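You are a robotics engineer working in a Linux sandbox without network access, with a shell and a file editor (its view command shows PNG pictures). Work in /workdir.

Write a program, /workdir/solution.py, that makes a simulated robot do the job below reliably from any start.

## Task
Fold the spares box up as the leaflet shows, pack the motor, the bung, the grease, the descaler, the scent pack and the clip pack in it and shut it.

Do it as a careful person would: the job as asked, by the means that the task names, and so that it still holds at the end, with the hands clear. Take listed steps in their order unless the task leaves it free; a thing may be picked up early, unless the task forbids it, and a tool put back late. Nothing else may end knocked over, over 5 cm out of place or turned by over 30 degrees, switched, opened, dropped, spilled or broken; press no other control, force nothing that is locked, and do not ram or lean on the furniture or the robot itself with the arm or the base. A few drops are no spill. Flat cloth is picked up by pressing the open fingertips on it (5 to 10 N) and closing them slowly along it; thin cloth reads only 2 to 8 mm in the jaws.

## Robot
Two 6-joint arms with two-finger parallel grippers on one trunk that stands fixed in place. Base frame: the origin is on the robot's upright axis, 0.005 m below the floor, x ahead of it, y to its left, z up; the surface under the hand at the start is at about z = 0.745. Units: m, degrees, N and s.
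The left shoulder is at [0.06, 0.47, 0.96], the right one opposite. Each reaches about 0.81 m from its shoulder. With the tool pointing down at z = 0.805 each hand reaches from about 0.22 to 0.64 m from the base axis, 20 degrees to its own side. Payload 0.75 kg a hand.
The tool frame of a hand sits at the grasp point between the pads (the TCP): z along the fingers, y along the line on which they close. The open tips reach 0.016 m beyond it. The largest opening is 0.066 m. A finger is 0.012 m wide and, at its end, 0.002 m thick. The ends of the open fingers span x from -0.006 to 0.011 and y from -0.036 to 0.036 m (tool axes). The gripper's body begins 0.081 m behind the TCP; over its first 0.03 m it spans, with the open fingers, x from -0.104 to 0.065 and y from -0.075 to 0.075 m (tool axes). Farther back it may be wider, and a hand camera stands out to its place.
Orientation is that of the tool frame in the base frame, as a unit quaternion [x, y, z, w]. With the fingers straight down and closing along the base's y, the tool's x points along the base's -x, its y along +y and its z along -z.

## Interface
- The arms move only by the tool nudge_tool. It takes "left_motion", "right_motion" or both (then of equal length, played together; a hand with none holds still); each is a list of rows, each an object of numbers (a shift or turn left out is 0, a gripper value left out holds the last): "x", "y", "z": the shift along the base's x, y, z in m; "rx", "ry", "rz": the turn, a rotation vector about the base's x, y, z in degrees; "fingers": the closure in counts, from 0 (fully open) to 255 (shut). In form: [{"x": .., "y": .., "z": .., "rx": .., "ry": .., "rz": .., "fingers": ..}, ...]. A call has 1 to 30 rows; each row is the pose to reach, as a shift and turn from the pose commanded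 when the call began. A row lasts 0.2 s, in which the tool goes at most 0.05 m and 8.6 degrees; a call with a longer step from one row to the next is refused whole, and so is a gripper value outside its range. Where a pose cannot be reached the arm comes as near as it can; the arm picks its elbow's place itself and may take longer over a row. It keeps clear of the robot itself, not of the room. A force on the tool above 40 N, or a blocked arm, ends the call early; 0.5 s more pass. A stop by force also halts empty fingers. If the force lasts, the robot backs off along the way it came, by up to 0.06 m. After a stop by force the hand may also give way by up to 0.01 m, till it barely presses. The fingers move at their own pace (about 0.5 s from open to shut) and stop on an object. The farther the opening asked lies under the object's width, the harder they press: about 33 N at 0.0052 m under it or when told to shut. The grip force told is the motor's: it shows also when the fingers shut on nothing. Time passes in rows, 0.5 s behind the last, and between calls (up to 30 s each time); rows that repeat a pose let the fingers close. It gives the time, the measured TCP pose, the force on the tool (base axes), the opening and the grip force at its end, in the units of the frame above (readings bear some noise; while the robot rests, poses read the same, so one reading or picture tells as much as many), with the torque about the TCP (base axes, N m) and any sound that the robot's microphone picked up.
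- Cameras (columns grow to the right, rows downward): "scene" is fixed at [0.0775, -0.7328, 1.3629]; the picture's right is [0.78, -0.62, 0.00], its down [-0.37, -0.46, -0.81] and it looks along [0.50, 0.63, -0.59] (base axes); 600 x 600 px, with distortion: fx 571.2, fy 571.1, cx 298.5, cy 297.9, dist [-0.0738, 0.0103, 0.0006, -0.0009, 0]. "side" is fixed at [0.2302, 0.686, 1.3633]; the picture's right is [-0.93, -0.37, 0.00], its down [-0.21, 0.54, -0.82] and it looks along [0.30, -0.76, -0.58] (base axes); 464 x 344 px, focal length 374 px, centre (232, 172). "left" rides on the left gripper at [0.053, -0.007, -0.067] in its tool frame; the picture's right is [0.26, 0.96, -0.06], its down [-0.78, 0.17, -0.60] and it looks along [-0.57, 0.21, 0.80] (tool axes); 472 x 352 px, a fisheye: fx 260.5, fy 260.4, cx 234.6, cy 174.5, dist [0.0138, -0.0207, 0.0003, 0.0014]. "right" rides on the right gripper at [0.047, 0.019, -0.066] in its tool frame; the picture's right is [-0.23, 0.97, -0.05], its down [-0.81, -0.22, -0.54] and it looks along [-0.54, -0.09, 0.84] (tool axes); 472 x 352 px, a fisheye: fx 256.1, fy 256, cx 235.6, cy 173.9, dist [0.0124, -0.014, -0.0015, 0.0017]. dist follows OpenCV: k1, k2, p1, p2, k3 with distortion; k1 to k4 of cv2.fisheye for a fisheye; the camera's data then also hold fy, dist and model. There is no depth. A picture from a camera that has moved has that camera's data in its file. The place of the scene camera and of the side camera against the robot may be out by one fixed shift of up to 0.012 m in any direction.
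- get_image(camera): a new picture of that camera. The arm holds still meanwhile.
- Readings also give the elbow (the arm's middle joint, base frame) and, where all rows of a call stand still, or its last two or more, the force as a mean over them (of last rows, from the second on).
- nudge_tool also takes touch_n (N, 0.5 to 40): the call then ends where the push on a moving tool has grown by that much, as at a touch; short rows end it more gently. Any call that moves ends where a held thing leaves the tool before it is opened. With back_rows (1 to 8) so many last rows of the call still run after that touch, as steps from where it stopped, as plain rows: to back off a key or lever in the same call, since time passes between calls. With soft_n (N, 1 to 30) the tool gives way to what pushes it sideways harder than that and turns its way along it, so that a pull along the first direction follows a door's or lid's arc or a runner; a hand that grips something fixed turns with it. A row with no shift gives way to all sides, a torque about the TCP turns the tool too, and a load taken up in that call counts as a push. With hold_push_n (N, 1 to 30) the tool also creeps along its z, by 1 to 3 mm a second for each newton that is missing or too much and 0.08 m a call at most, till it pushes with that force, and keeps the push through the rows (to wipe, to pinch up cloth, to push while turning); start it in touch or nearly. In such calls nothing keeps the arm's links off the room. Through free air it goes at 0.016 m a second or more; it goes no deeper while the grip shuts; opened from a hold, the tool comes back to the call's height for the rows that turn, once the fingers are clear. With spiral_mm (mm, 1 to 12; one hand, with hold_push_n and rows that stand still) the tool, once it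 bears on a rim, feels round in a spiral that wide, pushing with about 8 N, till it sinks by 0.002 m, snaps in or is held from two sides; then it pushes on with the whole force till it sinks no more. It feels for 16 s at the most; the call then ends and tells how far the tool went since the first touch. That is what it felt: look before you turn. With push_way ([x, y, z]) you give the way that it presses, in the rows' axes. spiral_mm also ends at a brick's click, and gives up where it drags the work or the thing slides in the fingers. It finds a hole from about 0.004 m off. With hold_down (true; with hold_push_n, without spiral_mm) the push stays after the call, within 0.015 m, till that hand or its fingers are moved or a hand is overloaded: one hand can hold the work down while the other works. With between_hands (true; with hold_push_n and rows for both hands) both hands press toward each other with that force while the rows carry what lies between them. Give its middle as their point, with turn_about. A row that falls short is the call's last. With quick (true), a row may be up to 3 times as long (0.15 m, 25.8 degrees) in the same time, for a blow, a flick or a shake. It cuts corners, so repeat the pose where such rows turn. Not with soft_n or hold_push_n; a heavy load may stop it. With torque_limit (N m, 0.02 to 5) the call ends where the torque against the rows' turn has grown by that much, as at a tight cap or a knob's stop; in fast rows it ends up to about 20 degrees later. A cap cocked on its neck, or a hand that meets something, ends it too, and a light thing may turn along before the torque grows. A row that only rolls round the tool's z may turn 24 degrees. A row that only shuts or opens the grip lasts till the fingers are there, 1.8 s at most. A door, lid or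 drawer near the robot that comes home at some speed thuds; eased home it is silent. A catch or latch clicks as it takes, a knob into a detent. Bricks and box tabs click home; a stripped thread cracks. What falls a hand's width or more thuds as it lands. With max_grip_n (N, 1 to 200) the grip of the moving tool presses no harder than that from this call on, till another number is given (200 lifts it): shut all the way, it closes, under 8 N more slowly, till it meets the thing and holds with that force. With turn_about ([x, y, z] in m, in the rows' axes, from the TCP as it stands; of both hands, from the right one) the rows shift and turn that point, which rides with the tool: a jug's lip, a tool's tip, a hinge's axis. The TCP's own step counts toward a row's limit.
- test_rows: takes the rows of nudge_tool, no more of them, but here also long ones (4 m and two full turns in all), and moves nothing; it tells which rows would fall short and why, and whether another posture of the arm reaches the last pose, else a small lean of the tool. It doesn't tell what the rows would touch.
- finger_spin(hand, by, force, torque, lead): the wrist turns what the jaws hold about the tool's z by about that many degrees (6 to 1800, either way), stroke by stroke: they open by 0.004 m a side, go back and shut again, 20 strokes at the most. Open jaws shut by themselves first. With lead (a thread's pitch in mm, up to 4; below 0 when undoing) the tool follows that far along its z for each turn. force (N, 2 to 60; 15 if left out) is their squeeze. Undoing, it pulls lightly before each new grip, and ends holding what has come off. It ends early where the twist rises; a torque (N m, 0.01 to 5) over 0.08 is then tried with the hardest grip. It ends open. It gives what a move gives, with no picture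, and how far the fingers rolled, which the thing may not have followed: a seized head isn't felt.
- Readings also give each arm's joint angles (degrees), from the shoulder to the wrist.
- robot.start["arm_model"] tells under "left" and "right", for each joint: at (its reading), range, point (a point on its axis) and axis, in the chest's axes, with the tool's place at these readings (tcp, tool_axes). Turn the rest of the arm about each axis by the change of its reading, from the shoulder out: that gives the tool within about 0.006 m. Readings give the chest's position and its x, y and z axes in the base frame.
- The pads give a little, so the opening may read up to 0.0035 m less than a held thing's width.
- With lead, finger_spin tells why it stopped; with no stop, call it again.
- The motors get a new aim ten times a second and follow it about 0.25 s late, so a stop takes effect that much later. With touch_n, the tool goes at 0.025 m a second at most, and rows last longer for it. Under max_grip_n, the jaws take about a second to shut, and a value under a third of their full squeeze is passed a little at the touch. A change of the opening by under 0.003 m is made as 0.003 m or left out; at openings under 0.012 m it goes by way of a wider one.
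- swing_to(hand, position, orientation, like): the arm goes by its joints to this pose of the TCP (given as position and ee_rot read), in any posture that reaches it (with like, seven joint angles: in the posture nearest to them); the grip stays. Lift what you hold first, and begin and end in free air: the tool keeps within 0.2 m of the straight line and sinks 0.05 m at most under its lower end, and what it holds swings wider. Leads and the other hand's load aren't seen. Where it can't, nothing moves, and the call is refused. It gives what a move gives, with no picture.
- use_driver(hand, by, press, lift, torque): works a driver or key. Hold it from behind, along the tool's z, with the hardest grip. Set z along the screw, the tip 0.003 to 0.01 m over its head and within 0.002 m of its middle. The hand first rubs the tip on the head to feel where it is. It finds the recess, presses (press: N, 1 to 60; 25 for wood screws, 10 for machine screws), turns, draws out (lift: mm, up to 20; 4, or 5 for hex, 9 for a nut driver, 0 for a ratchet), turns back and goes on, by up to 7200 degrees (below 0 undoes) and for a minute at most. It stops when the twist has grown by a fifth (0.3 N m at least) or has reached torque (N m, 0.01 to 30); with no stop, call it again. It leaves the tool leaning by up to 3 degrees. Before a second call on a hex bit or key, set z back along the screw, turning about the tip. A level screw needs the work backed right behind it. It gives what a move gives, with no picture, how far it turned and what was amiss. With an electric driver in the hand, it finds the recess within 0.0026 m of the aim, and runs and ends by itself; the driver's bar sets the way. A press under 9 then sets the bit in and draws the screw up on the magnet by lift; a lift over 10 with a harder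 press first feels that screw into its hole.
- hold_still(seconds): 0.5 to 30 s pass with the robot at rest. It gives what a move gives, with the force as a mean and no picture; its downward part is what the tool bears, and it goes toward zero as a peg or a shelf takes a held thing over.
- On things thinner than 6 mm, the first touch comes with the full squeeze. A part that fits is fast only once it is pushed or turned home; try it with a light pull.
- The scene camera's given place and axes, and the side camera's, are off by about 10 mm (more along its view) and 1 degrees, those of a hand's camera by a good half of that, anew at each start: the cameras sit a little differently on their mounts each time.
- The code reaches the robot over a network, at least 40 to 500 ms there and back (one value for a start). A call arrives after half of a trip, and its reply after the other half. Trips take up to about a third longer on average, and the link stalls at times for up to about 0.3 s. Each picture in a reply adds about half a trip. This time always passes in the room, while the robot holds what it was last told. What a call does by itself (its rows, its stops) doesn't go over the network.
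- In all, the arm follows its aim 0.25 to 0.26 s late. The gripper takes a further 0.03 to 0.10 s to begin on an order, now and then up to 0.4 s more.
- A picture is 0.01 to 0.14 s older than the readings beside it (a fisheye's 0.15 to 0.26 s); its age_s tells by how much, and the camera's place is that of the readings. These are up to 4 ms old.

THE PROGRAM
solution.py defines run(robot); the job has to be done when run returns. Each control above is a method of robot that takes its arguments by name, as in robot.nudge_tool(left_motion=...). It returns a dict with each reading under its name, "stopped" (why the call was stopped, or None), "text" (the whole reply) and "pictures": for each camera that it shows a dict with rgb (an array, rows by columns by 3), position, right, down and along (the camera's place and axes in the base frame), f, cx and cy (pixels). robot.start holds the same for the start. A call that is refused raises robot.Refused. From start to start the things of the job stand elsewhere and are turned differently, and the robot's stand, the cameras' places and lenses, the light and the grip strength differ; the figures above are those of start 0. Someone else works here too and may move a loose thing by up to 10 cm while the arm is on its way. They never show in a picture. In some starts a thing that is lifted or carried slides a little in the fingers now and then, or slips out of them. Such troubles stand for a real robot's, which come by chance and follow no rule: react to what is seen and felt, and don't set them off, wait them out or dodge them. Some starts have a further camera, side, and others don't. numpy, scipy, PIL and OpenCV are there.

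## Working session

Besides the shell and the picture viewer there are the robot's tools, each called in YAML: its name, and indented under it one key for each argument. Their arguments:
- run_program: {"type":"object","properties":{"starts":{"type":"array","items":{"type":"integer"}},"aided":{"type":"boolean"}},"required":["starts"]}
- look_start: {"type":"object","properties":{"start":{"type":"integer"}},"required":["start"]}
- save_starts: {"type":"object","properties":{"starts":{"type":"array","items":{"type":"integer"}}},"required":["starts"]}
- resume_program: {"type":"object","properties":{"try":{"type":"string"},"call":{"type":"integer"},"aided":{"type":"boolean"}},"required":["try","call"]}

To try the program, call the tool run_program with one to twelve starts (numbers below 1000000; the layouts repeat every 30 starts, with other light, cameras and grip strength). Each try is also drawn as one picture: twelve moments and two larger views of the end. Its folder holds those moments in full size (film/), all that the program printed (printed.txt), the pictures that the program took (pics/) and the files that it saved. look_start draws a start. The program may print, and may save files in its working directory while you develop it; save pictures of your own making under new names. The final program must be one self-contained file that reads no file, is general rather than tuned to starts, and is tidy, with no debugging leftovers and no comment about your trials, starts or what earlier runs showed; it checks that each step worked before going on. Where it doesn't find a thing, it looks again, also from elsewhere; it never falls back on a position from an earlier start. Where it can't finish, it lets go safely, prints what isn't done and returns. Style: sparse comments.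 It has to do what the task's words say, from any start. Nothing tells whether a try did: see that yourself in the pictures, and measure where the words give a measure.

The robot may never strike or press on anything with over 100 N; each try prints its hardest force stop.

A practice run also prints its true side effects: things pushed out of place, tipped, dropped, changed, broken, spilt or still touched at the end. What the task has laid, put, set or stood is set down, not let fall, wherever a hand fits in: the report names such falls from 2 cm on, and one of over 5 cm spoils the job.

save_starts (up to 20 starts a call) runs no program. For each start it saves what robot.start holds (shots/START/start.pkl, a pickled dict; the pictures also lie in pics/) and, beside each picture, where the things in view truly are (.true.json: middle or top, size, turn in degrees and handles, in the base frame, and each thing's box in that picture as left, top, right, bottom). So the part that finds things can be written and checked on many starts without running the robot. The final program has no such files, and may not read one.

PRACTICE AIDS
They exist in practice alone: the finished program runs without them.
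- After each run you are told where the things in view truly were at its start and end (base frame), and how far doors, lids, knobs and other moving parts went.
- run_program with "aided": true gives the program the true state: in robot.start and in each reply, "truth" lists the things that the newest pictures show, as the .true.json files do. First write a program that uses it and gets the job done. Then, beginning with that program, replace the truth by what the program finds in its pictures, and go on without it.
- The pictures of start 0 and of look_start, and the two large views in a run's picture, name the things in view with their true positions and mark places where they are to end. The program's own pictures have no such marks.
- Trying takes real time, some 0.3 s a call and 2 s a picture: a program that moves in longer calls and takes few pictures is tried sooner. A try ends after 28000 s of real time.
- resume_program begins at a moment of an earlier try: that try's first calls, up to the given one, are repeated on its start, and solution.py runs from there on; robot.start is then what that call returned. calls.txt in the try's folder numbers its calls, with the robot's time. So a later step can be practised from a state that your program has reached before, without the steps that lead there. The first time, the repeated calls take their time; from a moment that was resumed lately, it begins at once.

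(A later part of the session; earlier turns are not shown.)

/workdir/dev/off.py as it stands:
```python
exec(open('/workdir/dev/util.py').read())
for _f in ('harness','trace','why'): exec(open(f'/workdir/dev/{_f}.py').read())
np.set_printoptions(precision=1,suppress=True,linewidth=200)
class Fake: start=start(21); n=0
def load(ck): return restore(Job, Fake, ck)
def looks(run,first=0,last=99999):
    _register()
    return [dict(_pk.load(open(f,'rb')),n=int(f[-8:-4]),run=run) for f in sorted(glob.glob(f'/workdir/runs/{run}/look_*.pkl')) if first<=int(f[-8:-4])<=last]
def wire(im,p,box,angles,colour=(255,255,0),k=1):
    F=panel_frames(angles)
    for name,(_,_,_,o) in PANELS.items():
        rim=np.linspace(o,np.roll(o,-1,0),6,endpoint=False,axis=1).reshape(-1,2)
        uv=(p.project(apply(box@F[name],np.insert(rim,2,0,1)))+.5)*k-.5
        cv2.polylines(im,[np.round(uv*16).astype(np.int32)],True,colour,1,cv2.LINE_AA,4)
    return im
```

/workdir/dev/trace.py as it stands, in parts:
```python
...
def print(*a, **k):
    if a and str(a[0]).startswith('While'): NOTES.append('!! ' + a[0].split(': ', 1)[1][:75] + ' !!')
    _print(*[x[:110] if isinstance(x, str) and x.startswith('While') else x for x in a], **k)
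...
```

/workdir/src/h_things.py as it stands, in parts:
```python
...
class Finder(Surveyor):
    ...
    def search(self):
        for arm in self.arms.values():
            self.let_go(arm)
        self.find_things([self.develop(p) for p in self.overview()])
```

run_program:
  starts: [135,139,141,115]

```text
start 135: the program ran to its end; ended at 2260 s after 716 calls; force stops 0; side effects: none; picture: runs/095_start135/film.png
truly, at the start (base frame, m): spares box middle [0.409, 0.004, 0.735], turned -25.0 degrees; motor middle [0.589, -0.252, 0.748], turned -157.0 degrees; spares box inside top [0.41, 0.006, 0.736], turned -25.0 degrees; bung middle [0.483, -0.326, 0.744], turned -107.0 degrees; grease middle [0.654, 0.224, 0.745], turned -37.0 degrees; descaler middle [0.447, 0.388, 0.744], turned 99.0 degrees; scent pack middle [0.515, 0.473, 0.746], turned -172.0 degrees; clip pack middle [0.318, -0.458, 0.742], turned 29.0 degrees; spares box left back ear middle [0.349, 0.151, 0.735], turned to 0.0 degrees (shut 90.0, open 0.0); spares box left lid wing middle [0.404, 0.242, 0.735], turned to 0.0 degrees (shut 90.0, open 0.0); spares box back wall middle [0.455, 0.101, 0.735], turned to -0.0 degrees (shut 90.0, open 0.0); spares box lid middle [0.499, 0.193, 0.735], turned to 0.0 degrees (shut 90.0, open 0.0); spares box left side middle [0.303, 0.054, 0.735], turned to 0.0 degrees (shut 90.0, open 0.0); spares box lid flap middle [0.54, 0.281, 0.735], turned to 0.0 degrees (shut 90.0, open 0.0); spares box inner wall middle [0.339, -0.145, 0.735], turned to -0.0 degrees (shut 90.0, open 0.0); spares box wall top middle [0.351, -0.119, 0.735], turned to -0.0 degrees (shut 90.0, open 0.0)
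truly, at the end (base frame, m): spares box middle [0.397, 0.01, 0.735], turned 2.0 degrees; motor middle [0.398, 0.055, 0.751], turned -63.0 degrees; spares box inside top [0.397, 0.011, 0.736], turned 2.0 degrees; bung middle [0.453, 0.042, 0.747], turned 73.0 degrees; grease middle [0.344, 0.033, 0.748], turned -1.0 degrees; descaler middle [0.404, -0.011, 0.747], turned 91.0 degrees; scent pack middle [0.452, -0.013, 0.749], turned -88.0 degrees; clip pack middle [0.353, -0.02, 0.745], turned 93.0 degrees; spares box back wall middle [0.393, 0.092, 0.76], turned to 87.6 degrees (shut 90.0, open 0.0); spares box left back ear middle [0.33, 0.085, 0.761], turned to 90.0 degrees (shut 90.0, open 0.0); spares box wall top middle [0.4, -0.069, 0.786], turned to 85.0 degrees (shut 90.0, open 0.0); spares box left front ear middle [0.338, -0.071, 0.761], turned to 89.6 degrees (shut 90.0, open 0.0); spares box front wall middle [0.4, -0.072, 0.76], turned to 89.5 degrees (shut 90.0, open 0.0); spares box inner wall middle [0.4, -0.065, 0.761], turned to 94.2 degrees (shut 90.0, open 0.0); spares box lid flap middle [0.4, -0.061, 0.762], turned to 86.3 degrees (shut 90.0, open 0.0); spares box right front ear middle [0.463, -0.066, 0.761], turned to 89.6 degrees (shut 90.0, open 0.0)
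truly, parts that move: spares box left back ear turns from 90 (shut) to 0 (open) degrees: 0 at the start, -11.4 to 164.5 on the way, 90 at the end; spares box left lid wing turns from 90 (shut) to 0 (open) degrees: 0 at the start, 0 to 157.7 on the way, 89.4 at the end; spares box back wall turns from 90 (shut) to 0 (open) degrees: -0 at the start, -0.1 to 90.6 on the way, 87.6 at the end; spares box lid turns from 90 (shut) to 0 (open) degrees: 0 at the start, -1.1 to 93.5 on the way, 93.5 at the end; spares box left side turns from 90 (shut) to 0 (open) degrees: 0 at the start, 0 to 140.1 on the way, 89.5 at the end; spares box lid flap turns from 90 (shut) to 0 (open) degrees: 0 at the start, 0 to 134 on the way, 86.3 at the end; spares box inner wall turns from 90 (shut) to 0 (open) degrees: -0 at the start, -0 to 108.7 on the way, 94.2 at the end; spares box wall top turns from 90 (shut) to 0 (open) degrees: -0 at the start, -0 to 97.4 on the way, 85 at the end
While packing the grease: stopped in row 8 (left hand): the held thing left the tool; the commanded pose is no
While packing the grease: stopped in row 5 (left hand): the held thing left the tool; the commanded pose is no
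DONE
end call 716 sim 2259.8
real time 2641

start 139: the program ran to its end; ended at 1874 s after 673 calls; force stops 0; side effects: none; picture: runs/095_start139/film.png
truly, at the start (base frame, m): spares box middle [0.371, -0.072, 0.743], turned -9.0 degrees; motor middle [0.529, -0.314, 0.757], turned 163.0 degrees; spares box inside top [0.372, -0.07, 0.745], turned -9.0 degrees; bung middle [0.34, 0.4, 0.753], turned 88.0 degrees; grease middle [0.457, -0.361, 0.754], turned -32.0 degrees; descaler middle [0.475, 0.403, 0.752], turned 28.0 degrees; scent pack middle [0.296, -0.384, 0.756], turned -167.0 degrees; clip pack middle [0.683, 0.281, 0.75], turned 32.0 degrees; spares box left lid wing middle [0.301, 0.155, 0.743], turned to 0.0 degrees (shut 90.0, open 0.0); spares box lid middle [0.406, 0.135, 0.743], turned to 0.0 degrees (shut 90.0, open 0.0); spares box left back ear middle [0.273, 0.053, 0.743], turned to 0.0 degrees (shut 90.0, open 0.0); spares box back wall middle [0.389, 0.034, 0.743], turned to -0.0 degrees (shut 90.0, open 0.0); spares box front wall middle [0.354, -0.178, 0.743], turned to -0.0 degrees (shut 90.0, open 0.0); spares box wall top middle [0.349, -0.206, 0.743], turned to -0.0 degrees (shut 90.0, open 0.0); spares box lid flap middle [0.421, 0.231, 0.743], turned to 0.0 degrees (shut 90.0, open 0.0); spares box inner wall middle [0.345, -0.234, 0.743], turned to -0.0 degrees (shut 90.0, open 0.0)
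truly, at the end (base frame, m): spares box middle [0.399, 0.013, 0.743], turned 3.0 degrees; motor middle [0.399, 0.057, 0.76], turned -60.0 degrees; spares box inside top [0.399, 0.015, 0.745], turned 3.0 degrees; bung middle [0.453, 0.046, 0.756], turned -142.0 degrees; grease middle [0.345, 0.034, 0.757], turned -31.0 degrees; descaler middle [0.404, -0.003, 0.755], turned 90.0 degrees; scent pack middle [0.455, -0.015, 0.759], turned 93.0 degrees; spares box back wall middle [0.395, 0.096, 0.769], turned to 87.5 degrees (shut 90.0, open 0.0); spares box wall top middle [0.403, -0.065, 0.795], turned to 81.9 degrees (shut 90.0, open 0.0); spares box left back ear middle [0.332, 0.088, 0.769], turned to 90.1 degrees (shut 90.0, open 0.0); spares box left front ear middle [0.341, -0.068, 0.769], turned to 89.6 degrees (shut 90.0, open 0.0); spares box front wall middle [0.403, -0.068, 0.769], turned to 89.5 degrees (shut 90.0, open 0.0); spares box lid flap middle [0.403, -0.057, 0.776], turned to 88.2 degrees (shut 90.0, open 0.0); spares box inner wall middle [0.403, -0.061, 0.77], turned to 97.2 degrees (shut 90.0, open 0.0); spares box right front ear middle [0.465, -0.062, 0.769], turned to 89.6 degrees (shut 90.0, open 0.0); spares box lid middle [0.399, 0.02, 0.796], turned to 91.3 degrees (shut 90.0, open 0.0)
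truly, parts that move: spares box left lid wing turns from 90 (shut) to 0 (open) degrees: 0 at the start, -0.1 to 159.4 on the way, 89.7 at the end; spares box lid turns from 90 (shut) to 0 (open) degrees: 0 at the start, -1.2 to 91.4 on the way, 91.3 at the end; spares box left back ear turns from 90 (shut) to 0 (open) degrees: 0 at the start, -27.9 to 164.7 on the way, 90.1 at the end; spares box back wall turns from 90 (shut) to 0 (open) degrees: -0 at the start, -0.4 to 90.6 on the way, 87.5 at the end; spares box front wall turns from 90 (shut) to 0 (open) degrees: -0 at the start, -2.3 to 90.5 on the way, 89.5 at the end; spares box wall top turns from 90 (shut) to 0 (open) degrees: -0 at the start, -0 to 97.8 on the way, 81.9 at the end; spares box lid flap turns from 90 (shut) to 0 (open) degrees: 0 at the start, 0 to 134.2 on the way, 88.2 at the end; spares box inner wall turns from 90 (shut) to 0 (open) degrees: -0 at the start, -0 to 109.2 on the way, 97.2 at the end
DONE
end call 673 sim 1873.4
real time 2247

start 141: the program ran to its end; ended at 1792 s after 674 calls; force stops 0; side effects: none; picture: runs/095_start141/film.png
truly, at the start (base frame, m): spares box middle [0.398, 0.012, 0.747], turned -2.0 degrees; motor middle [0.555, 0.48, 0.76], turned 17.0 degrees; spares box inside top [0.398, 0.013, 0.748], turned -2.0 degrees; bung middle [0.4, 0.423, 0.756], turned 64.0 degrees; grease middle [0.532, -0.231, 0.756], turned 166.0 degrees; descaler middle [0.581, 0.314, 0.757], turned 69.0 degrees; scent pack middle [0.711, -0.207, 0.758], turned 161.0 degrees; clip pack middle [0.424, -0.312, 0.754], turned -153.0 degrees; spares box left back ear middle [0.285, 0.123, 0.747], turned to 0.0 degrees (shut 90.0, open 0.0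); spares box left lid wing middle [0.299, 0.228, 0.747], turned to 0.0 degrees (shut 90.0, open 0.0); spares box back wall middle [0.402, 0.119, 0.747], turned to -0.0 degrees (shut 90.0, open 0.0); spares box lid middle [0.405, 0.221, 0.747], turned to 0.0 degrees (shut 90.0, open 0.0); spares box left side middle [0.28, 0.016, 0.747], turned to -0.0 degrees (shut 90.0, open 0.0); spares box lid flap middle [0.409, 0.318, 0.747], turned to 0.0 degrees (shut 90.0, open 0.0); spares box right lid wing middle [0.512, 0.22, 0.747], turned to 0.0 degrees (shut 90.0, open 0.0); spares box right back ear middle [0.518, 0.114, 0.747], turned to 0.0 degrees (shut 90.0, open 0.0)
truly, at the end (base frame, m): spares box middle [0.399, 0.01, 0.747], turned 3.0 degrees; motor middle [0.398, 0.057, 0.763], turned -71.0 degrees; spares box inside top [0.399, 0.011, 0.748], turned 3.0 degrees; bung middle [0.452, 0.045, 0.759], turned -173.0 degrees; grease middle [0.347, 0.034, 0.759], turned -31.0 degrees; descaler middle [0.404, -0.007, 0.76], turned -86.0 degrees; scent pack middle [0.45, -0.011, 0.761], turned -87.0 degrees; spares box wall top middle [0.403, -0.069, 0.798], turned to 87.1 degrees (shut 90.0, open 0.0); spares box back wall middle [0.395, 0.092, 0.772], turned to 87.4 degrees (shut 90.0, open 0.0); spares box left back ear middle [0.332, 0.084, 0.773], turned to 90.0 degrees (shut 90.0, open 0.0); spares box front wall middle [0.403, -0.072, 0.772], turned to 89.4 degrees (shut 90.0, open 0.0); spares box lid flap middle [0.403, -0.06, 0.781], turned to 88.7 degrees (shut 90.0, open 0.0); spares box inner wall middle [0.403, -0.065, 0.773], turned to 92.1 degrees (shut 90.0, open 0.0); spares box right back ear middle [0.458, 0.091, 0.773], turned to 90.1 degrees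 (shut 90.0, open 0.0); spares box right front ear middle [0.465, -0.065, 0.773], turned to 89.6 degrees (shut 90.0, open 0.0); spares box lid middle [0.399, 0.017, 0.8], turned to 90.7 degrees (shut 90.0, open 0.0)
truly, parts that move: spares box left back ear turns from 90 (shut) to 0 (open) degrees: 0 at the start, -23.4 to 164.1 on the way, 90 at the end; spares box left lid wing turns from 90 (shut) to 0 (open) degrees: 0 at the start, 0 to 152.8 on the way, 88 at the end; spares box back wall turns from 90 (shut) to 0 (open) degrees: -0 at the start, -0.3 to 90.5 on the way, 87.4 at the end; spares box lid turns from 90 (shut) to 0 (open) degrees: 0 at the start, -1.2 to 90.8 on the way, 90.7 at the end; spares box left side turns from 90 (shut) to 0 (open) degrees: -0 at the start, -0 to 144.8 on the way, 89.4 at the end; spares box lid flap turns from 90 (shut) to 0 (open) degrees: 0 at the start, 0 to 135 on the way, 88.7 at the end; spares box right lid wing turns from 90 (shut) to 0 (open) degrees: 0 at the start, 0 to 160.7 on the way, 92.4 at the end; spares box right back ear turns from 90 (shut) to 0 (open) degrees: 0 at the start, -9.9 to 165.3 on the way, 90.1 at the end
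DONE
end call 674 sim 1791.9
real time 2173

start 115: the program ran to its end; ended at 3326 s after 1125 calls; force stops 0; side effects: none; picture: runs/095_start115/film.png
truly, at the start (base frame, m): spares box middle [0.455, 0.069, 0.738], turned 52.0 degrees; motor middle [0.262, 0.44, 0.751], turned 167.0 degrees; spares box inside top [0.454, 0.07, 0.739], turned 52.0 degrees; bung middle [0.44, -0.232, 0.747], turned 78.0 degrees; grease middle [0.742, -0.339, 0.748], turned 161.0 degrees; descaler middle [0.574, -0.341, 0.747], turned 121.0 degrees; scent pack middle [0.466, 0.423, 0.75], turned -132.0 degrees; clip pack middle [0.546, 0.314, 0.745], turned -85.0 degrees; spares box lid middle [0.291, 0.199, 0.738], turned to -0.0 degrees (shut 90.0, open 0.0); spares box right lid wing middle [0.354, 0.284, 0.738], turned to 0.0 degrees (shut 90.0, open 0.0); spares box back wall middle [0.371, 0.135, 0.738], turned to -0.0 degrees (shut 90.0, open 0.0); spares box right back ear middle [0.444, 0.227, 0.738], turned to 0.0 degrees (shut 90.0, open 0.0); spares box lid flap middle [0.214, 0.259, 0.738], turned to 0.0 degrees (shut 90.0, open 0.0); spares box left side middle [0.382, -0.023, 0.738], turned to 0.0 degrees (shut 90.0, open 0.0); spares box left lid wing middle [0.222, 0.117, 0.738], turned to 0.0 degrees (shut 90.0, open 0.0); spares box left front ear middle [0.467, -0.09, 0.738], turned to -0.0 degrees (shut 90.0, open 0.0)
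truly, at the end (base frame, m): spares box middle [0.378, 0.013, 0.738], turned 2.0 degrees; motor middle [0.379, 0.061, 0.754], turned -10.0 degrees; spares box inside top [0.378, 0.015, 0.739], turned 2.0 degrees; bung middle [0.432, 0.045, 0.75], turned 47.0 degrees; grease middle [0.325, 0.035, 0.751], turned 145.0 degrees; descaler middle [0.386, -0.013, 0.75], turned -89.0 degrees; scent pack middle [0.435, -0.009, 0.753], turned -87.0 degrees; clip pack middle [0.332, -0.017, 0.748], turned -88.0 degrees; spares box lid flap middle [0.367, 0.287, 0.855], turned to 1.4 degrees (shut 90.0, open 0.0); spares box lid middle [0.37, 0.204, 0.804], turned to -0.6 degrees (shut 90.0, open 0.0); spares box left lid wing middle [0.264, 0.202, 0.806], turned to 0.2 degrees (shut 90.0, open 0.0); spares box right lid wing middle [0.468, 0.202, 0.82], turned to 56.7 degrees (shut 90.0, open 0.0); spares box back wall middle [0.374, 0.117, 0.751], turned to 31.6 degrees (shut 90.0, open 0.0); spares box wall top middle [0.381, -0.065, 0.789], turned to 82.6 degrees (shut 90.0, open 0.0); spares box left back ear middle [0.311, 0.089, 0.764], turned to 90.5 degrees (shut 90.0, open 0.0); spares box right back ear middle [0.438, 0.094, 0.764], turned to 89.8 degrees (shut 90.0, open 0.0)
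truly, parts that move: spares box lid turns from 90 (shut) to 0 (open) degrees: -0 at the start, -0.6 to 4.5 on the way, -0.6 at the end; spares box right lid wing turns from 90 (shut) to 0 (open) degrees: 0 at the start, 0 to 113.8 on the way, 56.7 at the end; spares box back wall turns from 90 (shut) to 0 (open) degrees: -0 at the start, -0.3 to 31.6 on the way, 31.6 at the end; spares box right back ear turns from 90 (shut) to 0 (open) degrees: 0 at the start, -12.6 to 166.2 on the way, 89.8 at the end; spares box lid flap turns from 90 (shut) to 0 (open) degrees: 0 at the start, 0 to 1.6 on the way, 1.4 at the end; spares box left side turns from 90 (shut) to 0 (open) degrees: 0 at the start, 0 to 146.5 on the way, 88.7 at the end; spares box left lid wing turns from 90 (shut) to 0 (open) degrees: 0 at the start, 0 to 0.2 on the way, 0.2 at the end; spares box left front ear turns from 90 (shut) to 0 (open) degrees: -0 at the start, -27.9 to 153.4 on the way, 89.8 at the end
While packing the bung: the bung is not where it was
While turning the wings up: there is no room for the hand
While turning the wings up: there is no room for the hand
While turning the wings up: there is no room for the hand
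While turning the wings up: there is no room for the hand
While turning the wings up: there is no room for the hand
While turning the wings up: there is no room for the hand
While turning the wings up: there is no room for the hand
While turning the wings up: there is no room for the hand
While turning the wings up: there is no room for the hand
While turning the wings up: there is no room for the hand
While turning the wings up: there is no room for the hand
While turning the wings up: there is no room for the hand
While turning the wings up: there is no room for the hand
While turning the wings up: there is no room for the hand
While turning the wings up: there is no room for the hand
While turning the wings up: there is no room for the hand
While turning the wings up: there is no room for the hand
While turning the wings up: there is no room for the hand
NOT DONE
end call 1125 sim 3325.9
real time 4299
```

```bash
cd /workdir && cut -c1-150 runs/095_start115/trace.txt | head -48; for s in 135 139 141; do echo == $s; grep -B1 "crimp" runs/095_start$s/trace.txt | cut -c1-110;  grep "pack " runs/095_start$s/trace.txt | cut -c1-110; done; grep -n "def misplacement" -A8 src/*.py; grep -n "def single_handed" -A22 src/*.py | cut -d- -f3-;  grep -n "def turn_panel" -A25 src/*.py | cut -d- -f3-
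```

```text
#0 start  [459 66 51]
#66 set_aside clip pack L-0.0 [459 66 51]
#85 set_aside bung R-0.0 [459 66 51]
#102 push_blank  L-0.2 [474 33 46]
#121 push_blank  L-1.1 [503 8 35]
#136 push_blank  R-0.2 [459 50 24]
#148 push_blank  R-2.0 [413 48 11]
#160 push_blank  L-0.2 [421 -4 5]
#176 push_blank  L-0.4 [433 -2 2]
#186 lift_side 1 L-0.8 R-0.1 [433 -3 3] FE+=8
#204 lift_side 1 R-1.4 [435 -3 3] S+=29
#219 lift_side -1 R-0.0 [434 -3 3] FE-=12
#231 lift_side -1 L-0.8 R-0.5 [435 -4 3] S-=25 FE-=5
#255 draw_side S- L-1.1 R-0.0 [435 -3 3] S-=59
#274 crimp S- 156 L-1.0 [437 -2 3] S-=81 FE-=-1
#290 drag_box  L-0.0 [402 -1 1]
#300 crimp S- 156 L-0.6 [403 0 1] S-=87 FE-=-8 BE-=-9
#313 draw_side S+ L-0.8 R-0.8 [403 1 0] S+=60
#328 crimp S+ 156 L-1.0 [402 2 0] S+=77
#347 crimp S+ 156 L-0.6 [401 2 0] S+=82 FE+=-1
#359 turn_ear FE+ L-0.8 R-0.1 [399 0 0] FE+=53
#371 crease_ear FE+ 154 R-0.3 [400 0 0] S+=77 FE+=86
#381 turn_ear FE- R-0.1 [400 0 0] S-=83 FE-=53
#387 crease_ear FE- 154 R-0.3 [399 1 0] FE-=85
#396 turn_ear BE+ R-0.9 L-0.1 [401 2 0] BE+=51
#412 crease_ear BE+ 164 L-0.5 [400 1 0] S+=74 BE+=91
#422 turn_ear BE- L-0.1 [400 2 0] BE-=53
#428 crease_ear BE- 164 L-0.3 [400 1 0] BE-=91
#437 raise_front  L-0.4 [401 5 1] front=41 S-=89
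#457 roll_front  L-3.0 R-0.1 [403 5 2] front=51 rim=52 inner=64 FE-=89 S+=89 FE+=89
#490 roll_front  L-0.4 L-0.6 R-0.2 [395 15 3] rim=80 inner=32 BE+=88
#531 roll_front  L-0.5 R-0.2 [397 14 4] front=90 inner=112
#558 lock_front 26 R-0.3 [395 14 4] front=54 rim=24 inner=88
#580 roll_front  L-0.5 R-0.2 [396 14 4] front=88 rim=80 inner=99
#606 lock_front 26 R-0.3 [395 13 4] front=51 rim=52 inner=62
#628 roll_front  L-0.5 R-0.2 [396 13 5] rim=80 inner=32
#656 roll_front  L-0.5 R-0.2 [399 11 6] rim=52 inner=63
#684 roll_front  L-0.5 R-0.2 [399 8 6]
#713 roll_front  L-0.4 L-0.4 R-0.2 [388 15 3] front=90 rim=80 inner=106
#750 lock_front 26 R-0.3 [387 14 3] front=54 rim=24 inner=88 S+=85
#772 roll_front  L-0.5 R-0.2 [387 15 3] front=88 rim=80 inner=100 S+=88
#798 lock_front 26 R-0.3 [384 15 3] rim=90 inner=90
#812 raise_back  R-0.0 [388 11 3] back=32
#836 pack motor L-0.0 (3 45)-2+2 lee7 [388 11 3]
#861 pack bung R-0.3 !! the bung is not where it was !! [388 11 3]
#868 recover  [386 10 3] W-=-3
#875 pack bung R-0.4 (54 30)+0-1 lee10 [386 10 3]
#894 pack grease R-1.4 [386 10 3]
== 135
#175 draw_side S- L-0.8 R-0.0 [402 -4 -1] S-=58
#193 crimp S- 156 L-0.6 [409 -2 -0] S-=78 S+=28
#209 crimp S- 156 L-0.8 [418 -1 0] S-=82 FE-=-2
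#221 draw_side S+ L-0.8 R-1.2 [419 -2 -0] S+=60
#234 crimp S+ 156 L-1.8 [414 -1 -0] S+=78
#251 crimp S+ 156 L-1.2 [410 2 -0] S+=82 FE+=1
--
#628 turn_panel flap 135 L-0.2 f0.76 [399 13 2] back=16 flap=69
#639 crimp W+ 165 L-0.2 [399 12 2] back=0 W+=93
#652 crimp W- 165 L-0.0 [399 12 2] W-=90
#431 pack motor R-0.3 (3 45)-1-1 lee9 [398 13 2]
#453 pack bung R-0.5 (57 30)-3-2 lee10 [398 13 2]
#469 pack grease L-0.3 [398 13 2]
#485 pack grease L-0.7 !! stopped in row 8 (left hand): the held thing left the tool; the commanded p !! [398 
#502 pack grease L-0.3 !! stopped in row 5 (left hand): the held thing left the tool; the commanded p !! [398 
#527 pack grease L-0.6 (-51 24)-1+1 lee6 [398 12 2]
#547 pack descaler L-0.3 (3 -21)+2-1 lee14 [398 12 2]
#567 pack scent pack L-2.1 (54 -27)+1+0 lee8 [398 12 2]
#586 pack clip pack R-1.2 (-45 -30)+1+0 lee9 [398 12 2]
== 139
#195 draw_side S- R-0.0 [396 -6 -2] S-=57
#201 crimp S- 156 L-0.5 [398 -4 -2] S-=82 FE-=-2 BE-=-4
#216 crimp S- 156 L-0.6 [401 -3 -2] S-=87 FE-=-8 BE-=-11
#228 draw_side S+ L-0.8 R-0.5 [402 -5 -2] S+=56
#244 crimp S+ 156 R-1.4 [399 -3 -3] S+=78
#260 crimp S+ 156 L-0.8 [398 -0 -3] S+=84 FE+=-0 BE+=-3
--
#597 turn_panel flap 135 L-0.2 f0.81 [401 13 3] back=17 flap=69
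#608 crimp W+ 165 L-0.2 f0.70 [400 13 2] back=0 W+=95
#621 crimp W- 165 L-0.0 [401 11 2] W-=91
#422 pack motor R-0.1 (3 45)-1-1 lee10 [398 13 2]
#448 pack bung L-0.2 (54 30)-1+1 lee11 [398 13 2]
#470 pack grease R-0.9 (-51 24)+2-4 lee9 [398 13 2]
#493 pack descaler L-0.4 (3 -21)+1+3 lee16 [398 13 2]
#515 pack scent pack R-2.0 (57 -30)-1-2 lee2 [398 13 2]
#534 pack clip pack L-1.9 [398 13 2]
#555 pack clip pack L-1.5 (-48 -33)-1+2 lee9 [398 13 2]
== 141
#175 draw_side S- R-0.0 [419 5 2] S-=57
#180 crimp S- 156 L-0.5 [426 7 3] S-=78 FE-=2
#197 drag_box  L-0.0 [398 1 1]
#207 crimp S- 156 L-0.5 [401 1 1] S-=86 FE-=-6 BE-=-8
#220 draw_side S+ L-0.8 R-0.7 [402 0 1] S+=57
#236 crimp S+ 156 L-0.9 [397 2 1] S+=78
#253 crimp S+ 156 L-0.4 [393 2 1] S+=82 FE+=-0
--
#597 turn_panel flap 135 L-0.2 f0.78 [398 9 3] back=17 flap=69
#608 crimp W+ 165 L-0.2 [399 8 3] back=0 W+=93
#620 crimp W- 165 L-0.0 [399 6 2] W-=90
#425 pack motor L-0.0 (3 45)-2+1 lee10 [400 9 2]
#451 pack bung L-0.2 (54 30)+1+0 lee10 [400 9 2]
#472 pack grease R-0.7 (-51 24)+0-1 lee8 [400 9 2]
#493 pack descaler L-0.2 (3 -21)+0-3 lee10 [400 9 2]
#515 pack scent pack R-2.5 [400 9 2]
#534 pack scent pack R-2.0 (51 -24)+0-3 lee10 [400 9 2]
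#553 pack clip pack R-1.7 (-48 -33)-2+1 lee6 [400 9 2]
src/l_shift.py:26:def misplacement(box, place):
src/l_shift.py-27-    """Below 1 where the blank lies well enough."""
src/l_shift.py-28-    turn = (heading(box) - heading(place) + 180) % 360 - 180
src/l_shift.py-29-    return np.sqrt((((box - place)[..., :2, 3] / [0.014, 0.025]) ** 2).sum(-1) + (turn / 4.5) ** 2)
src/l_shift.py-30-
src/l_shift.py-31-
src/l_shift.py-32-def first_push(box, place, footing, room, barred):
src/l_shift.py-33-    """The first of a few pushes that bring the blank to its place; footing and room are maps for fingertip and card."""
src/l_shift.py-34-    rim = np.vstack([OUTLINE[0][::8], MASS_CENTRE])
src/j_strokes.py:128:    def single_handed(self, planner):
        """Begin the stroke of the arm that is better placed for it, with the other arm out of the way."""
        for arm in self.arms.values():
            self.let_go(arm)
        stroke = needed(*map(planner, self.arms.values()))
        self.park(self.other(stroke.arm))
        self.approach(stroke)
        return stroke

    def braced(self, arm, planner, spots, force):
        """The arm's stroke, with the other hand holding the bottom down at one of the spots."""
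        other, free = self.other(arm), needed(planner(None))
        if other.holds == "bottom":
            stroke = planner(self.beside(arm))
            if stroke and stroke.score > free.score - 0.7 and all(
                    (self.scene.gaps(*self.beside(arm), state, ("table", "bottom")) > COMFORT / 2).all() for state in stroke.states):
                return stroke
        self.withdraw(arm)
        self.let_go(other)
        self.hold(needed(self.plan_hold(other, spots, [free])), force)
        self.inspect(arm, free.name)
        return needed(planner(self.beside(arm)))

src/n_lid.py:31:    def turn_panel(self, name, angle):
        arm, spots = self.aft, (0, 20, -20) if name == "flap" else [-name[1] * y for y in (250, 230, 205)]
        self.withdraw(self.fore)
        if all(self.scene.angles[wing] < 20 for wing in WINGS):
            self.inspect(arm, "back", "lid")
        stroke = needed(self.plan_turn(arm, name, [(28, spot) for spot in spots], angle))
        angles = np.array([state[name] for state in stroke.states])
        self.approach(stroke)
        self.pinch(stroke)
        self.follow(arm, stroke.poses[2:], turn=5, rest=6)
        last = int(np.argmin(abs(angles - sprung_back(angles[-1] - 8))))
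        self.scene.angles.update(stroke.states[last])
        self.follow(arm, stroke.poses[-2:last - 1:-1])
        self.fingers(arm, 0.02)
        arm.holds = None
        self.follow(arm, [shift(EZ * 0.03) @ stroke.poses[last] @ shift(-0.04 * EZ)])
        self.inspect(arm, name, "back", "lid")

    def plan_raise(self, arm):
        """The jaws take a wing and lift the lid by it."""
        best = None
        for name, angle in ((wing, a) for a in (85, 75, 65, 55) for wing in WINGS):
            states = [{}] + [{"back": a} for a in np.linspace(self.scene.angles["back"], angle, 7)]
            grips, at = pairs(leaning(85), [np.array([28, 0, -name[1] * y]) * MM for y in (225, 205, 190)])
            turns = np.array([self.scene.crease(name, s) for s in states]) @ frame(rot(EZ, self.scene.angles[name]))
            paths = turns @ placed(grips, TIP, at)[:, None]
```

```bash
cd /workdir && python3 - <<'P'
import glob,re,numpy as np,collections
for runs in (['083','085','093'],['095']):
  D=collections.defaultdict(list)
  for d in sorted(sum([glob.glob('/workdir/runs/%s_start*'%r) for r in runs],[])):
    prev=None
    for l in open(d+'/trace.txt'):
        m=re.search(r'\[(-?\d+) (-?\d+) (-?\d+)\]',l)
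        if not m: continue
        p=np.array(list(map(int,m.groups())))
        w=l.split()
        if prev is not None and w[1] not in('push_blank','set_aside','pack','recover','start'): D[' '.join(w[1:3]) if w[1] in('crimp','turn_panel','lift_side') else w[1]].append(p-prev)
        prev=p
  print(runs)
  for k,v in D.items():
    v=np.array(v); v[:,2]=(v[:,2]+180)%360-180; print('  %-16s n=%2d mean %s sd %s'%(k,len(v),v.mean(0).round(1),v.std(0).round(1)))
P
```

```text
['083', '085', '093']
  lift_side 1      n=48 mean [ 0.4 -0.2  0.1] sd [1.  0.8 0.3]
  lift_side -1     n=51 mean [0.4 0.3 0.1] sd [0.7 0.7 0.3]
  draw_side        n=48 mean [ 0.  -0.5 -0.2] sd [1.  0.8 0.4]
  crimp S-         n=48 mean [ 2.5  0.5 -0.1] sd [2.7 1.3 0.4]
  crimp S+         n=48 mean [-3.5  1.7 -0.3] sd [2.3 1.3 0.5]
  turn_ear         n=96 mean [-0.2  0.2 -0. ] sd [1.2 1.1 0.3]
  crease_ear       n=96 mean [ 0.2 -0.1  0.1] sd [0.7 0.7 0.4]
  raise_front      n=24 mean [0.4 2.  0.3] sd [1.8 1.6 0.8]
  roll_front       n=28 mean [-0.5  6.4  2.6] sd [5.4 7.5 2.6]
  lock_front       n=21 mean [-1.3 -0.2  0. ] sd [1.8 1.1 0.4]
  raise_back       n=24 mean [ 2.8 -1.2 -0.5] sd [1.8 1.9 0.6]
  turn_panel W+    n=24 mean [-1.5 -0.1 -0.5] sd [1.3 1.4 0.6]
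  turn_panel W-    n=24 mean [0.8 0.9 0. ] sd [1.1 0.9 0.5]
  turn_panel flap  n=24 mean [1.4 0.1 0.2] sd [1.  1.1 0.4]
  crimp W+         n=24 mean [-0.2 -1.1  0.2] sd [1.1 1.2 0.6]
  crimp W-         n=26 mean [ 2.  -1.3 -0.2] sd [1.  1.1 0.5]
  lift_lid         n=25 mean [ 0.3 -1.  -0.1] sd [1.3 1.7 0.5]
  shut_lid         n=24 mean [-1.1 -2.7  0.1] sd [1.  1.8 0.3]
  press_lid        n= 1 mean [0. 1. 0.] sd [0. 0. 0.]
  drag_box         n= 3 mean [-10.   -3.7   0.3] sd [20.8  1.2  4. ]
['095']
  lift_side 1      n= 8 mean [ 1.2 -0.6  0.2] sd [1.1 0.5 0.4]
  lift_side -1     n= 8 mean [0.  0.2 0.1] sd [0.9 0.7 0.6]
  draw_side        n= 8 mean [ 0.4 -0.4 -0.2] sd [0.5 1.  0.4]
  crimp S-         n= 8 mean [4.2 1.2 0.2] sd [2.8 0.7 0.4]
  drag_box         n= 2 mean [-31.5  -2.5  -2. ] sd [3.5 3.5 0. ]
  crimp S+         n= 8 mean [-3.   1.5 -0.1] sd [1.7 1.1 0.3]
  turn_ear         n=16 mean [-0.1 -0.1  0.1] sd [1.  1.2 0.4]
  crease_ear       n=16 mean [-0.1 -0.1 -0.1] sd [0.9 0.8 0.3]
  raise_front      n= 4 mean [0.2 1.8 0.8] sd [1.3 1.5 0.4]
  roll_front       n=12 mean [-1.7  4.6  0.8] sd [5.9 6.7 1.7]
  lock_front       n= 6 mean [-1.3 -0.8  0. ] sd [0.9 1.1 0. ]
  raise_back       n= 4 mean [ 2.8 -3.5 -0.2] sd [1.9 0.9 0.4]
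  turn_panel W+    n= 4 mean [-2.   0.2 -0.5] sd [0.7 0.4 0.5]
  turn_panel W-    n=21 mean [0.1 0.1 0.1] sd [0.3 0.3 0.3]
  turn_panel flap  n= 3 mean [ 1.7 -1.   0. ] sd [1.2 0.  0. ]
  crimp W+         n= 3 mean [ 0.  -0.7 -0.3] sd [0.8 0.5 0.5]
  crimp W-         n= 3 mean [ 0.3 -1.3 -0.3] sd [0.5 0.9 0.5]
  lift_lid         n= 3 mean [ 1.  -1.   0.3] sd [1.6 0.  0.5]
  shut_lid         n= 3 mean [-1.  -2.3 -0.3] sd [0.8 0.5 0.5]
  press_lid        n= 1 mean [ 0. -1.  0.] sd [0. 0. 0.]
```

```bash
cd /workdir && cut -c1-130 runs/095_start115/trace.txt | sed -n '53,60p'; tail -2 runs/095_start115/trace.txt | cut -c1-130; sed -n 1,12p src/m_walls.py; sed -n '/def plan_front\|def raise_front/,$p' src/m_walls.py; sed -n 1,30p src/n_lid.py; grep -n "class Trouble" -A8 src/*.py | cut -d- -f3-
```

```text
#995 turn_panel W+ 125 L-1.0 f0.83 [384 10 2] back=35 lid=-5 W-=2 W+=58
#1008 turn_panel W- 125 !! there is no room for the hand !! [384 10 2]
#1008 recover  [380 11 2] back=32 lid=-1 W-=-2
#1014 turn_panel W- 125 !! there is no room for the hand !! [380 11 2]
#1015 recover  [380 10 2]
#1020 turn_panel W- 125 !! there is no room for the hand !! [380 10 2]
#1021 recover  [380 10 2]
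#1026 turn_panel W- 125 !! there is no room for the hand !! [380 10 2]
#1118 turn_panel W- 125 !! there is no room for the hand !! [381 11 2]
#1119 recover  [380 11 2] flap=47
FRONT = ["front", "rim", "inner"]
LID = ["back", "lid", "flap", ("wing", 1), ("wing", -1)]
SIDES = [("side", 1), ("side", -1)]
FRONT_EARS = [("front ear", 1), ("front ear", -1)]
BACK_EARS = [("back ear", 1), ("back ear", -1)]
TIPPING = 8.5
# front wall, rim, inner wall (degrees), tilt of the hand, opening (mm)
ROLL_KEYS = [(90, 0, 0, 28, 60), (90, 20, 10, 25, 60), (90, 48, 12, 22, 60), (90, 72, 18, 18, 56),
             (90, 72, 40, 8, 47), (90, 75, 60, 0, 38), (90, 85, 65, 0, 29)]
# rim, inner wall (degrees), lean of the hand, squeeze (mm)
SQUEEZE_KEYS = [(92, 56, 14, 1), (92, 68, 14, 2), (84, 82, 9, 3), (75, 97, 4, 4), (72, 108, 0, 5), (80, 100, 5, 4)]

    def raise_front(self):
        self.hold_side(("side", self.near), 88)
        panels, radius = (FRONT, 90) if self.scene.angles["rim"] + self.scene.angles["inner"] < 20 else (FRONT[:2], 42)
        self.tip_and_sweep(self.aft, ("side", -self.near), "front", panels, [(radius, -self.near * x) for x in (50, 15, -20)], 91)

    def astride(self, tip, tilt, opening, way):
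        """The hand over the front wall with its inner fingertip at a point in the frame of that wall's crease."""
        along, across = rot(EZ, -90 - tilt)[:, 0], rot(EZ, 180 - tilt)[:, 0]
        place = tip - across * opening / 2 - along * 16 * MM + EZ * self.near * 10 * MM
        return self.scene.crease("front") @ frame(aim(along, way * EZ), place)

    def plan_roll(self, start, avoid=None):
        """The inner finger draws the wall up, or the outer one if the wall is already hooked over."""
        rolled = [self.scene.angles[name] for name in FRONT[1:]]
        hooked = sum(rolled) > 70
        tilt = np.interp(sum(rolled), [0, 69, 70, 110, 150], [28, 21, 32, 16, 5])
        share = np.interp(sum(rolled), [0, 70], [0.23, 0.75])
        keys = [(front, *rolled, tilt + share * (90 - front), 66 if hooked else np.interp(front, [18, 31], [28, 60]))
                for front in (start - 12, start, (start + 90) / 2, 90)]
        keys += [key for key in ROLL_KEYS[1:-3] if key[1] + key[2] > sum(rolled) and not hooked] + ROLL_KEYS[-3:]
        openings, tips = np.array([key[4] for key in keys]) * MM, [on_inner_wall(*key[:3]) for key in keys]
        if hooked:
            tips[:4] = [rot(EZ, key[0]) @ [42, -HALF_CARD, 0] * MM - rot(EZ, -key[3])[:, 0] * MAX_OPENING for key in keys[:4]]
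        paths = np.array([[self.astride(tip, key[3], key[4] * MM, way) for tip, key in zip(tips, keys)] for way in (-1, 1)])
        states = [dict(zip(FRONT, (max(key[0], start), *key[1:3]))) for key in keys]
        forces = [rot(EZ, front + min(rim + inner, 85) * (opening < 66))[:, 1] * (front > start) * (3.4 if rim > 10 else 1.8)
                  for front, rim, inner, _, opening in keys]
        i, score = self.choose(self.fore, paths, np.zeros(2), openings, states, FRONT + FRONT_EARS, 0, avoid)
        return i is not None and Stroke(self.fore, paths[i], openings[0], score, openings=openings, way=2 * i - 1,
                                        forces=forces @ self.scene.crease("front")[:3, :3].T)

    def roll_front(self):
        """Roll the front wall over the ears and squeeze it, so that its tabs come to their slots."""
        arm, within_reach = self.fore, self.place @ flat(0.005 * self.near, 0.015, 0, -3 * self.near)
        if misplacement(self.scene.box, within_reach) > 0.7:
            self.hold_side(("side", self.near), 88)
            self.slide_held(self.aft, within_reach)
        self.let_go(self.aft)
        self.scene.angles.update({side: min(self.scene.angles[side], 84) for side in SIDES})
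        self.inspect(arm, *SIDES, "front")
        side = min(SIDES, key=self.scene.angles.get)
        self.hold_side(side, 91)
        stroke = needed(self.plan_roll(min(self.scene.angles["front"], 60), self.beside(arm)))
        self.begin(stroke)
        self.follow(arm, stroke.poses[1:-2], stroke.forces[1:-2], step=0.005, opening=stroke.openings[1:-2])
        self.hold_side(side, 88)
        self.follow(arm, stroke.poses[-2:], stroke.forces[-2:], step=0.004, opening=stroke.openings[-2:])
        poses, openings = [], []
        for rim, inner, lean, squeeze in SQUEEZE_KEYS:
            tip = on_inner_wall(90, rim, inner)
            span = (tip - np.array([HALF_CARD, 51, 0]) * MM) @ rot(EZ, 180 + lean)[:, 0]
            poses.append(self.astride(tip, -lean, span, stroke.way))
            openings.append(span - squeeze * MM)
        for press in (3, 6):
            for pose, opening in zip(poses, openings):
                self.follow(arm, [pose], -press * EZ, step=0.002, turn=2, opening=opening, rest=3)
            if arm.opening < 0.013:
                break
        self.follow(arm, poses[4:5], step=0.002, turn=2, opening=0.03, rest=3)
        self.follow(arm, [shift(EZ * 0.05) @ poses[4]])
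        self.scene.angles.update(front=90, rim=80, inner=100)
        self.scene.angles.update(dict.fromkeys(FRONT_EARS + SIDES, 89))
        self.inspect(arm, *FRONT)

    def plan_rim_press(self, arm):
        """The flank of the shut fingers lies across the front wall's rim."""
        box, spots = self.scene.box, np.array([(0, -74, 53.6), (-20 * self.near, -74, 53.6)]) * MM
        R = self.reachable(arm, apply(box, spots[0]))
        R, spots = pairs(R[(abs(R[:, 2, 2] + 0.5) < 0.1) & (abs(R[:, 2, 0]) < 0.1) & (R[:, :, 2] @ box[:3, 1] > 0.6)], spots)
        down = placed(R, (np.array([3, 0, -2]) - 9 * np.sign(R[:, 2, 1:2]) * EY) * MM, apply(box, spots))
        paths = np.stack([shift(EZ * 0.015) @ down, down], 1)
        i, score = self.choose(arm, paths, R[:, :, 2] @ box[:3, 1] - 1, 0, None, PANELS, 0, self.beside(arm))
        return i is not None and Stroke(arm, paths[i], 0, score)

    def lock_front(self, force):
        arm, way = self.fore, 0.15 * self.scene.box[:3, 1] - EZ
        self.hold_side(self.aft.holds if self.aft.holds in SIDES else ("side", self.near), 88)
        stroke = needed(self.plan_rim_press(arm))
        self.follow(self.aft, [self.aft.tool()], -8 * EZ)
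        self.begin(stroke, exact=True)
        self.follow(arm, stroke.poses[1:], step=0.005)
        for peak in np.linspace(21, force, 4):
            self.lean(arm, 10 * way, 0.3)
            self.lean(arm, peak * way, 0.3)
            if self.clicks >= 2:
                break
        self.follow(arm, [arm.tool(), stroke.poses[0]])
        self.inspect(arm, *FRONT)
        if self.clicks >= 2:
            self.scene.angles.update(dict.fromkeys(FRONT, 90))

    def raise_back(self):
        arm = self.fore
        if arm.holds != "front":
            self.let_go(arm)
            self.withdraw(self.aft)
            stroke = needed(self.plan_pinch(arm, "front", FRONT + FRONT_EARS, [(33, 3.3, 0), (48, 3.3, 0)], 0.035))
            self.approach(stroke, exact=True)
            self.pinch(stroke, 6 * MM, 12 * MM)
        panels, radius = (LID, 225) if self.scene.angles["flap"] < 20 else (LID[:2], 195)
        self.scene.angles["lid"] = 0
        self.tip_and_sweep(arm, "front", "back", panels, [(radius, 0)], 100)
WINGS = [("wing", 1), ("wing", -1)]
LID_SPOT = np.array([0, -55, 53.5]) * MM
LID_PRESS = 3  # N; the thin fingertips must not dig into the card
# back wall, lid (degrees), the finger's place along the lid (mm), the hand's elevation, which finger it is
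LIFTING_KEYS = [(10, 0, 172, 32, -1), (0.7, 0, 150, 32, -1), (0.7, 0, 138, 32, -1), (25, 0, 136, 30, -1), (55, 5, 139, 25, -1),
                (90, 14, 137, 4, -1), (90, 14, 68, 4, -1), (90, 14, 64, 14, -1), (90, 14, 124, 25, 1), (90, 0, 50, 28, 1)]
LOWERING_KEYS = [(90, 32, 58, 0, 1), (90, 66, 52, 0, 1), (90, 73, 53, 0, 1), (90, 81, 54, 0, 1)]


class Closer(Builder):
    """Bends the lid's wings and flap and shuts the lid."""

    def plan_turn(self, arm, name, spots, angle):
        """The jaws take a flap of the raised lid at a spot (radius, place along the crease) and turn it."""
        start, back = self.scene.angles[name], self.scene.angles["back"]
        grips, at = pairs(leaning(85), np.insert(np.array(spots, float) * MM, 1, 0, 1))
        best = None
        for short, sink in ((s, k) for s in (0, 10, 20, 30) for k in (0, 0.5, 0.9)):
            states = [{name: start + t * (angle - short - start), "back": back * (1 - sink * t * t)}
                      for t in (0, *np.linspace(0, 1, 7))]
            turns = np.array([self.scene.crease(name, s) @ frame(rot(EZ, s[name])) for s in states])
            paths = turns @ placed(grips, TIP, at)[:, None]
            paths[:, 0] = paths[:, 0] @ shift(-0.04 * EZ)
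            merit = -0.5 * grips[:, 2, 2] ** 2 - 3 * np.linalg.norm(at - at[0], axis=1) - short / 25 - sink / 10
            i, score = self.choose(arm, paths, merit, [0.036] * 2 + [3 * MM] * 6, states, [name], 0, self.beside(arm),
                                   best.score if best else -np.inf)
            if i is not None:
                best = Stroke(arm, paths[i], 0.036, score, name=name, states=states)
        return best

src/d_arms.py:1:class Trouble(Exception):
    """A step did not work."""


class FellShort(Trouble):
    """An arm could not take a pose."""


MAX_OPENING = 0.066
```

```bash
cd /workdir && cat dev/vw.py | head -20; cat dev/roll.py | head -40; ls runs/095_start115/look_04[4-9]* runs/095_start115/look_0[5-7]* runs/095_start115/look_080* | sed 's/.*look_//; s/.pkl//' | tr '\n' ' '
```

```text
exec(open('/workdir/dev/off.py').read())
ims=[]
for a in sys.argv[1:]:
    run,ns=a.split(':')
    for n in ns.split(','):
      for l in looks(run,int(n.split('-')[0]),int(n.split('-')[-1])):
        im=l['picture'].rgb.copy(); cv2.putText(im,'%d %s %s'%(l['n'],l['stack'][-1],l['stack'][-1]=='view' and [brief(x) for x in l['names'] or []]),(4,14),0,.5,(255,255,0),1); ims.append(cv2.resize(im,(400,300),interpolation=cv2.INTER_AREA))
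save('a',tile(ims,4))
def plan_roll(job, arm, x=0, avoid=None):
    H = job.scene.crease('front'); a0 = job.scene.angles['front']
    way = lambda a: turned(2, np.radians(a))
    # front, rim, inner, contact radius, hand tilt, opening
    keys = [(a0 - 12, 0, 0, 36, 40, 60), (a0, 0, 0, 36, 38, 60), (70, 0, 0, 36, 33, 60), (90, 0, 0, 36, 28, 60), (90, 20, 10, 36, 25, 60), (90, 48, 12, 36, 22, 60), (90, 72, 18, 36, 18, 56),
            (90, 72, 40, 36, 8, 47), (90, 75, 60, 36, 0, 38), (90, 85, 65, 36, 0, 29), (90, 85, 80, 37, 0, 20), (90, 80, 95, 38, 0, 13), (90, 90, 90, 39, 0, 9)]
    best = None
    for side in (-1, 1):
        poses = []
        for a, r, i, d, t, w in keys:
            tip = (way(a) @ [51, 0, 0] + way(a + r) @ [6.6, 0, 0] + way(a + r + i) @ [d, -1.6 - 2 * (r + i < 100), 0] + [0, 0, -x]) * MM
            z, c = way(-90 - t)[:, 0], way(180 - t)[:, 0]
            poses.append(H @ frame(aim(z, side * EZ), tip - c * w / 2 * MM - z * 16 * MM))
        states = [{'front': max(a, a0), 'rim': r, 'inner': i} for a, r, i, *_ in keys]
        w = np.array([k[5] for k in keys]) * MM
        i, score = job.choose(arm, np.array([poses]), np.zeros(1), w, states, ('front', 'rim', 'inner', ('front ear', 1), ('front ear', -1)), 0, avoid)
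        if i is not None and (not best or score > best.score):
            F = [H[:3, :3] @ (way(a + min(r + i, 85))[:, 1] * (0 if a <= a0 else 1.8 if r == 0 else 3.4)) for a, r, i, *_ in keys]
            best = Stroke(arm, np.array(poses), w[0], score, name='roll', states=states, openings=w, forces=np.array(F), keys=keys)
    return best


def sounds(job):
    print([(i, l) for i, (n, kw, r) in enumerate(job.robot.log) for l in r.get('text', '').splitlines() if 'sound' in l or 'click' in l or 'stop' in l])


def roll(job, st, stops=(3, 5, 6, 7, 9, 10), k0=0):
    if not k0:
        job.begin(st); k0 = 1
    for k in stops:
        job.follow(st.arm, st.poses[k0:k + 1], st.forces[k0:k + 1], step=0.004, opening=st.openings[k0:k + 1]); k0 = k + 1
        show(job, str(st.keys[k]) + str((st.arm.tool() - st.poses[k])[:3, 3] / MM) + ' %.1f %.0fN' % (st.arm.opening / MM, job.reply.get(st.arm.hand + '_gripper_force', 0)), (st.arm.hand,))
    job.follow(st.arm, st.poses[-1:], st.forces[-1:], step=0.002, opening=0, rest=4)
    show(job, 'shut %.1f' % (st.arm.opening / MM), (st.arm.hand,))
    job.follow(st.arm, st.poses[-1:], opening=0.03, rest=3)
    job.follow(st.arm, [frame(None, EZ * 0.06) @ st.poses[-1]])
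    show(job, 'free')
    sounds(job)


0445 0457 0462 0465 0488 0490 0498 0507 0511 0529 0531 0536 0539 0558 0578 0580 0585 0588 0606 0626 0628 0633 0636 0654 0656 0661 0664 0682 0684 0689 0693 0711 0713 0720 0729 0732 0750 0770 0772 0777 0780 0798 ls: cannot access 'runs/095_start115/look_080*': No such file or directory
```

```bash
cd /workdir && python3 dev/vw.py 095_start115:465,488,529,558,578,606,626,654,682,711,750,798; python3 - <<'P'
import pickle,numpy as np
np.set_printoptions(precision=0,suppress=True,linewidth=200)
for d in ('095_start115','095_start135','095_start139','095_start141'):
    d='/workdir/runs/'+d
    log=pickle.load(open(d+'/log.pkl','rb'))
    st=[(int(l.split()[0][1:]),l.split()[1]) for l in open(d+'/trace.txt')]
    for (a,name),(b,_) in zip(st,st[1:]):
        if name=='roll_front': print(d[-3:],a,name,' '.join('%.0f'%(r['right_opening']*1000)+('c'*str(r.get('heard')).count('click')) for n,kw,r in log[a+1:b+1] if n=='nudge_tool' and 'right_motion' in kw))
        if name=='lock_front': print(d[-3:],a,name,' '.join('%.0f/%.0f'%(r['right_position'][2]*1000,r['right_force'][2])+('c'*str(r.get('heard')).count('click')) for n,kw,r in log[a+1:b+1] if n=='nudge_tool' and 'right_motion' in kw))
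P
```

```text
115 457 roll_front 66 66 55 55 61 47 30 30 34 27 27 22 20 20 14 8 9 30 30 66 66
115 490 roll_front 66 66 66 66 66 47 29 32 27 19 12 12 8 9 30 30 66 66
115 531 roll_front 66 66 66 47 29 34 26 21 21 11 11 8 9 30 30 66
115 558 lock_front 841/-5 811/3 811/-5 811/-7 812/-3 802/7 800/8 798/17 798/8 797/21 798/8 797/22 797/11 798/20 812/-5 860/-5 917/-4 933/-2
115 580 roll_front 66 66 66 47 29 35 27 20 13 13 8 9 30 30 66
115 606 lock_front 840/-5 811/4 812/-4 811/-5 810/1 801/7 800/7 798/17 798/8 798/20 798/10 797/24 798/10 798/23 812/3 860/-6 917/-5 930/-0
115 628 roll_front 66 66 66 48 29 33 26 19 12 12 8 9 30 30 66 66
115 656 roll_front 66 66 66 47 30 33 26 20 12 12 8 9 30 30 66 66
115 684 roll_front 66 66 66 66 47 29 32 29 20 13 13 8 9 30 30 66 66
115 713 roll_front 66 66 66 66 66 48 28 33 29 21 14 13 8 10 30 30 66
115 750 lock_front 856/-5 811/4 810/-5 812/-5 811/-6 801/7 800/7 797/18 797/10 797/22 798/9 797/22 798/8 797/25 811/3 861/-5 922/-4 908/-1
115 772 roll_front 66 66 66 48 29 32 26 21 11 11 9 9 30 30 66
115 798 lock_front 841/-5 811/4 812/3 810/2 810/2 798/5 797/9cc 797/20 811/-6 861/-5 916/-5
135 362 roll_front 66 66 56 56 59 47 29 34 27 27 22 16 8 9 30 30 66
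135 392 lock_front 810/3 809/5 810/3 808/3 808/-4 796/6 795/10cc 794/21 809/-6 858/-5 906/-5
139 366 roll_front 66 66 57 57 60 47 29 34 26 21 14 8 9cc 30 30 66
141 358 roll_front 66 66 57 60 47 28 33 27 27 21 17 8 9 30 30 66
141 387 lock_front 867/-5 830/4 831/-4 816/5 815/11cc 814/22 830/-6 876/-5 930/-5
```

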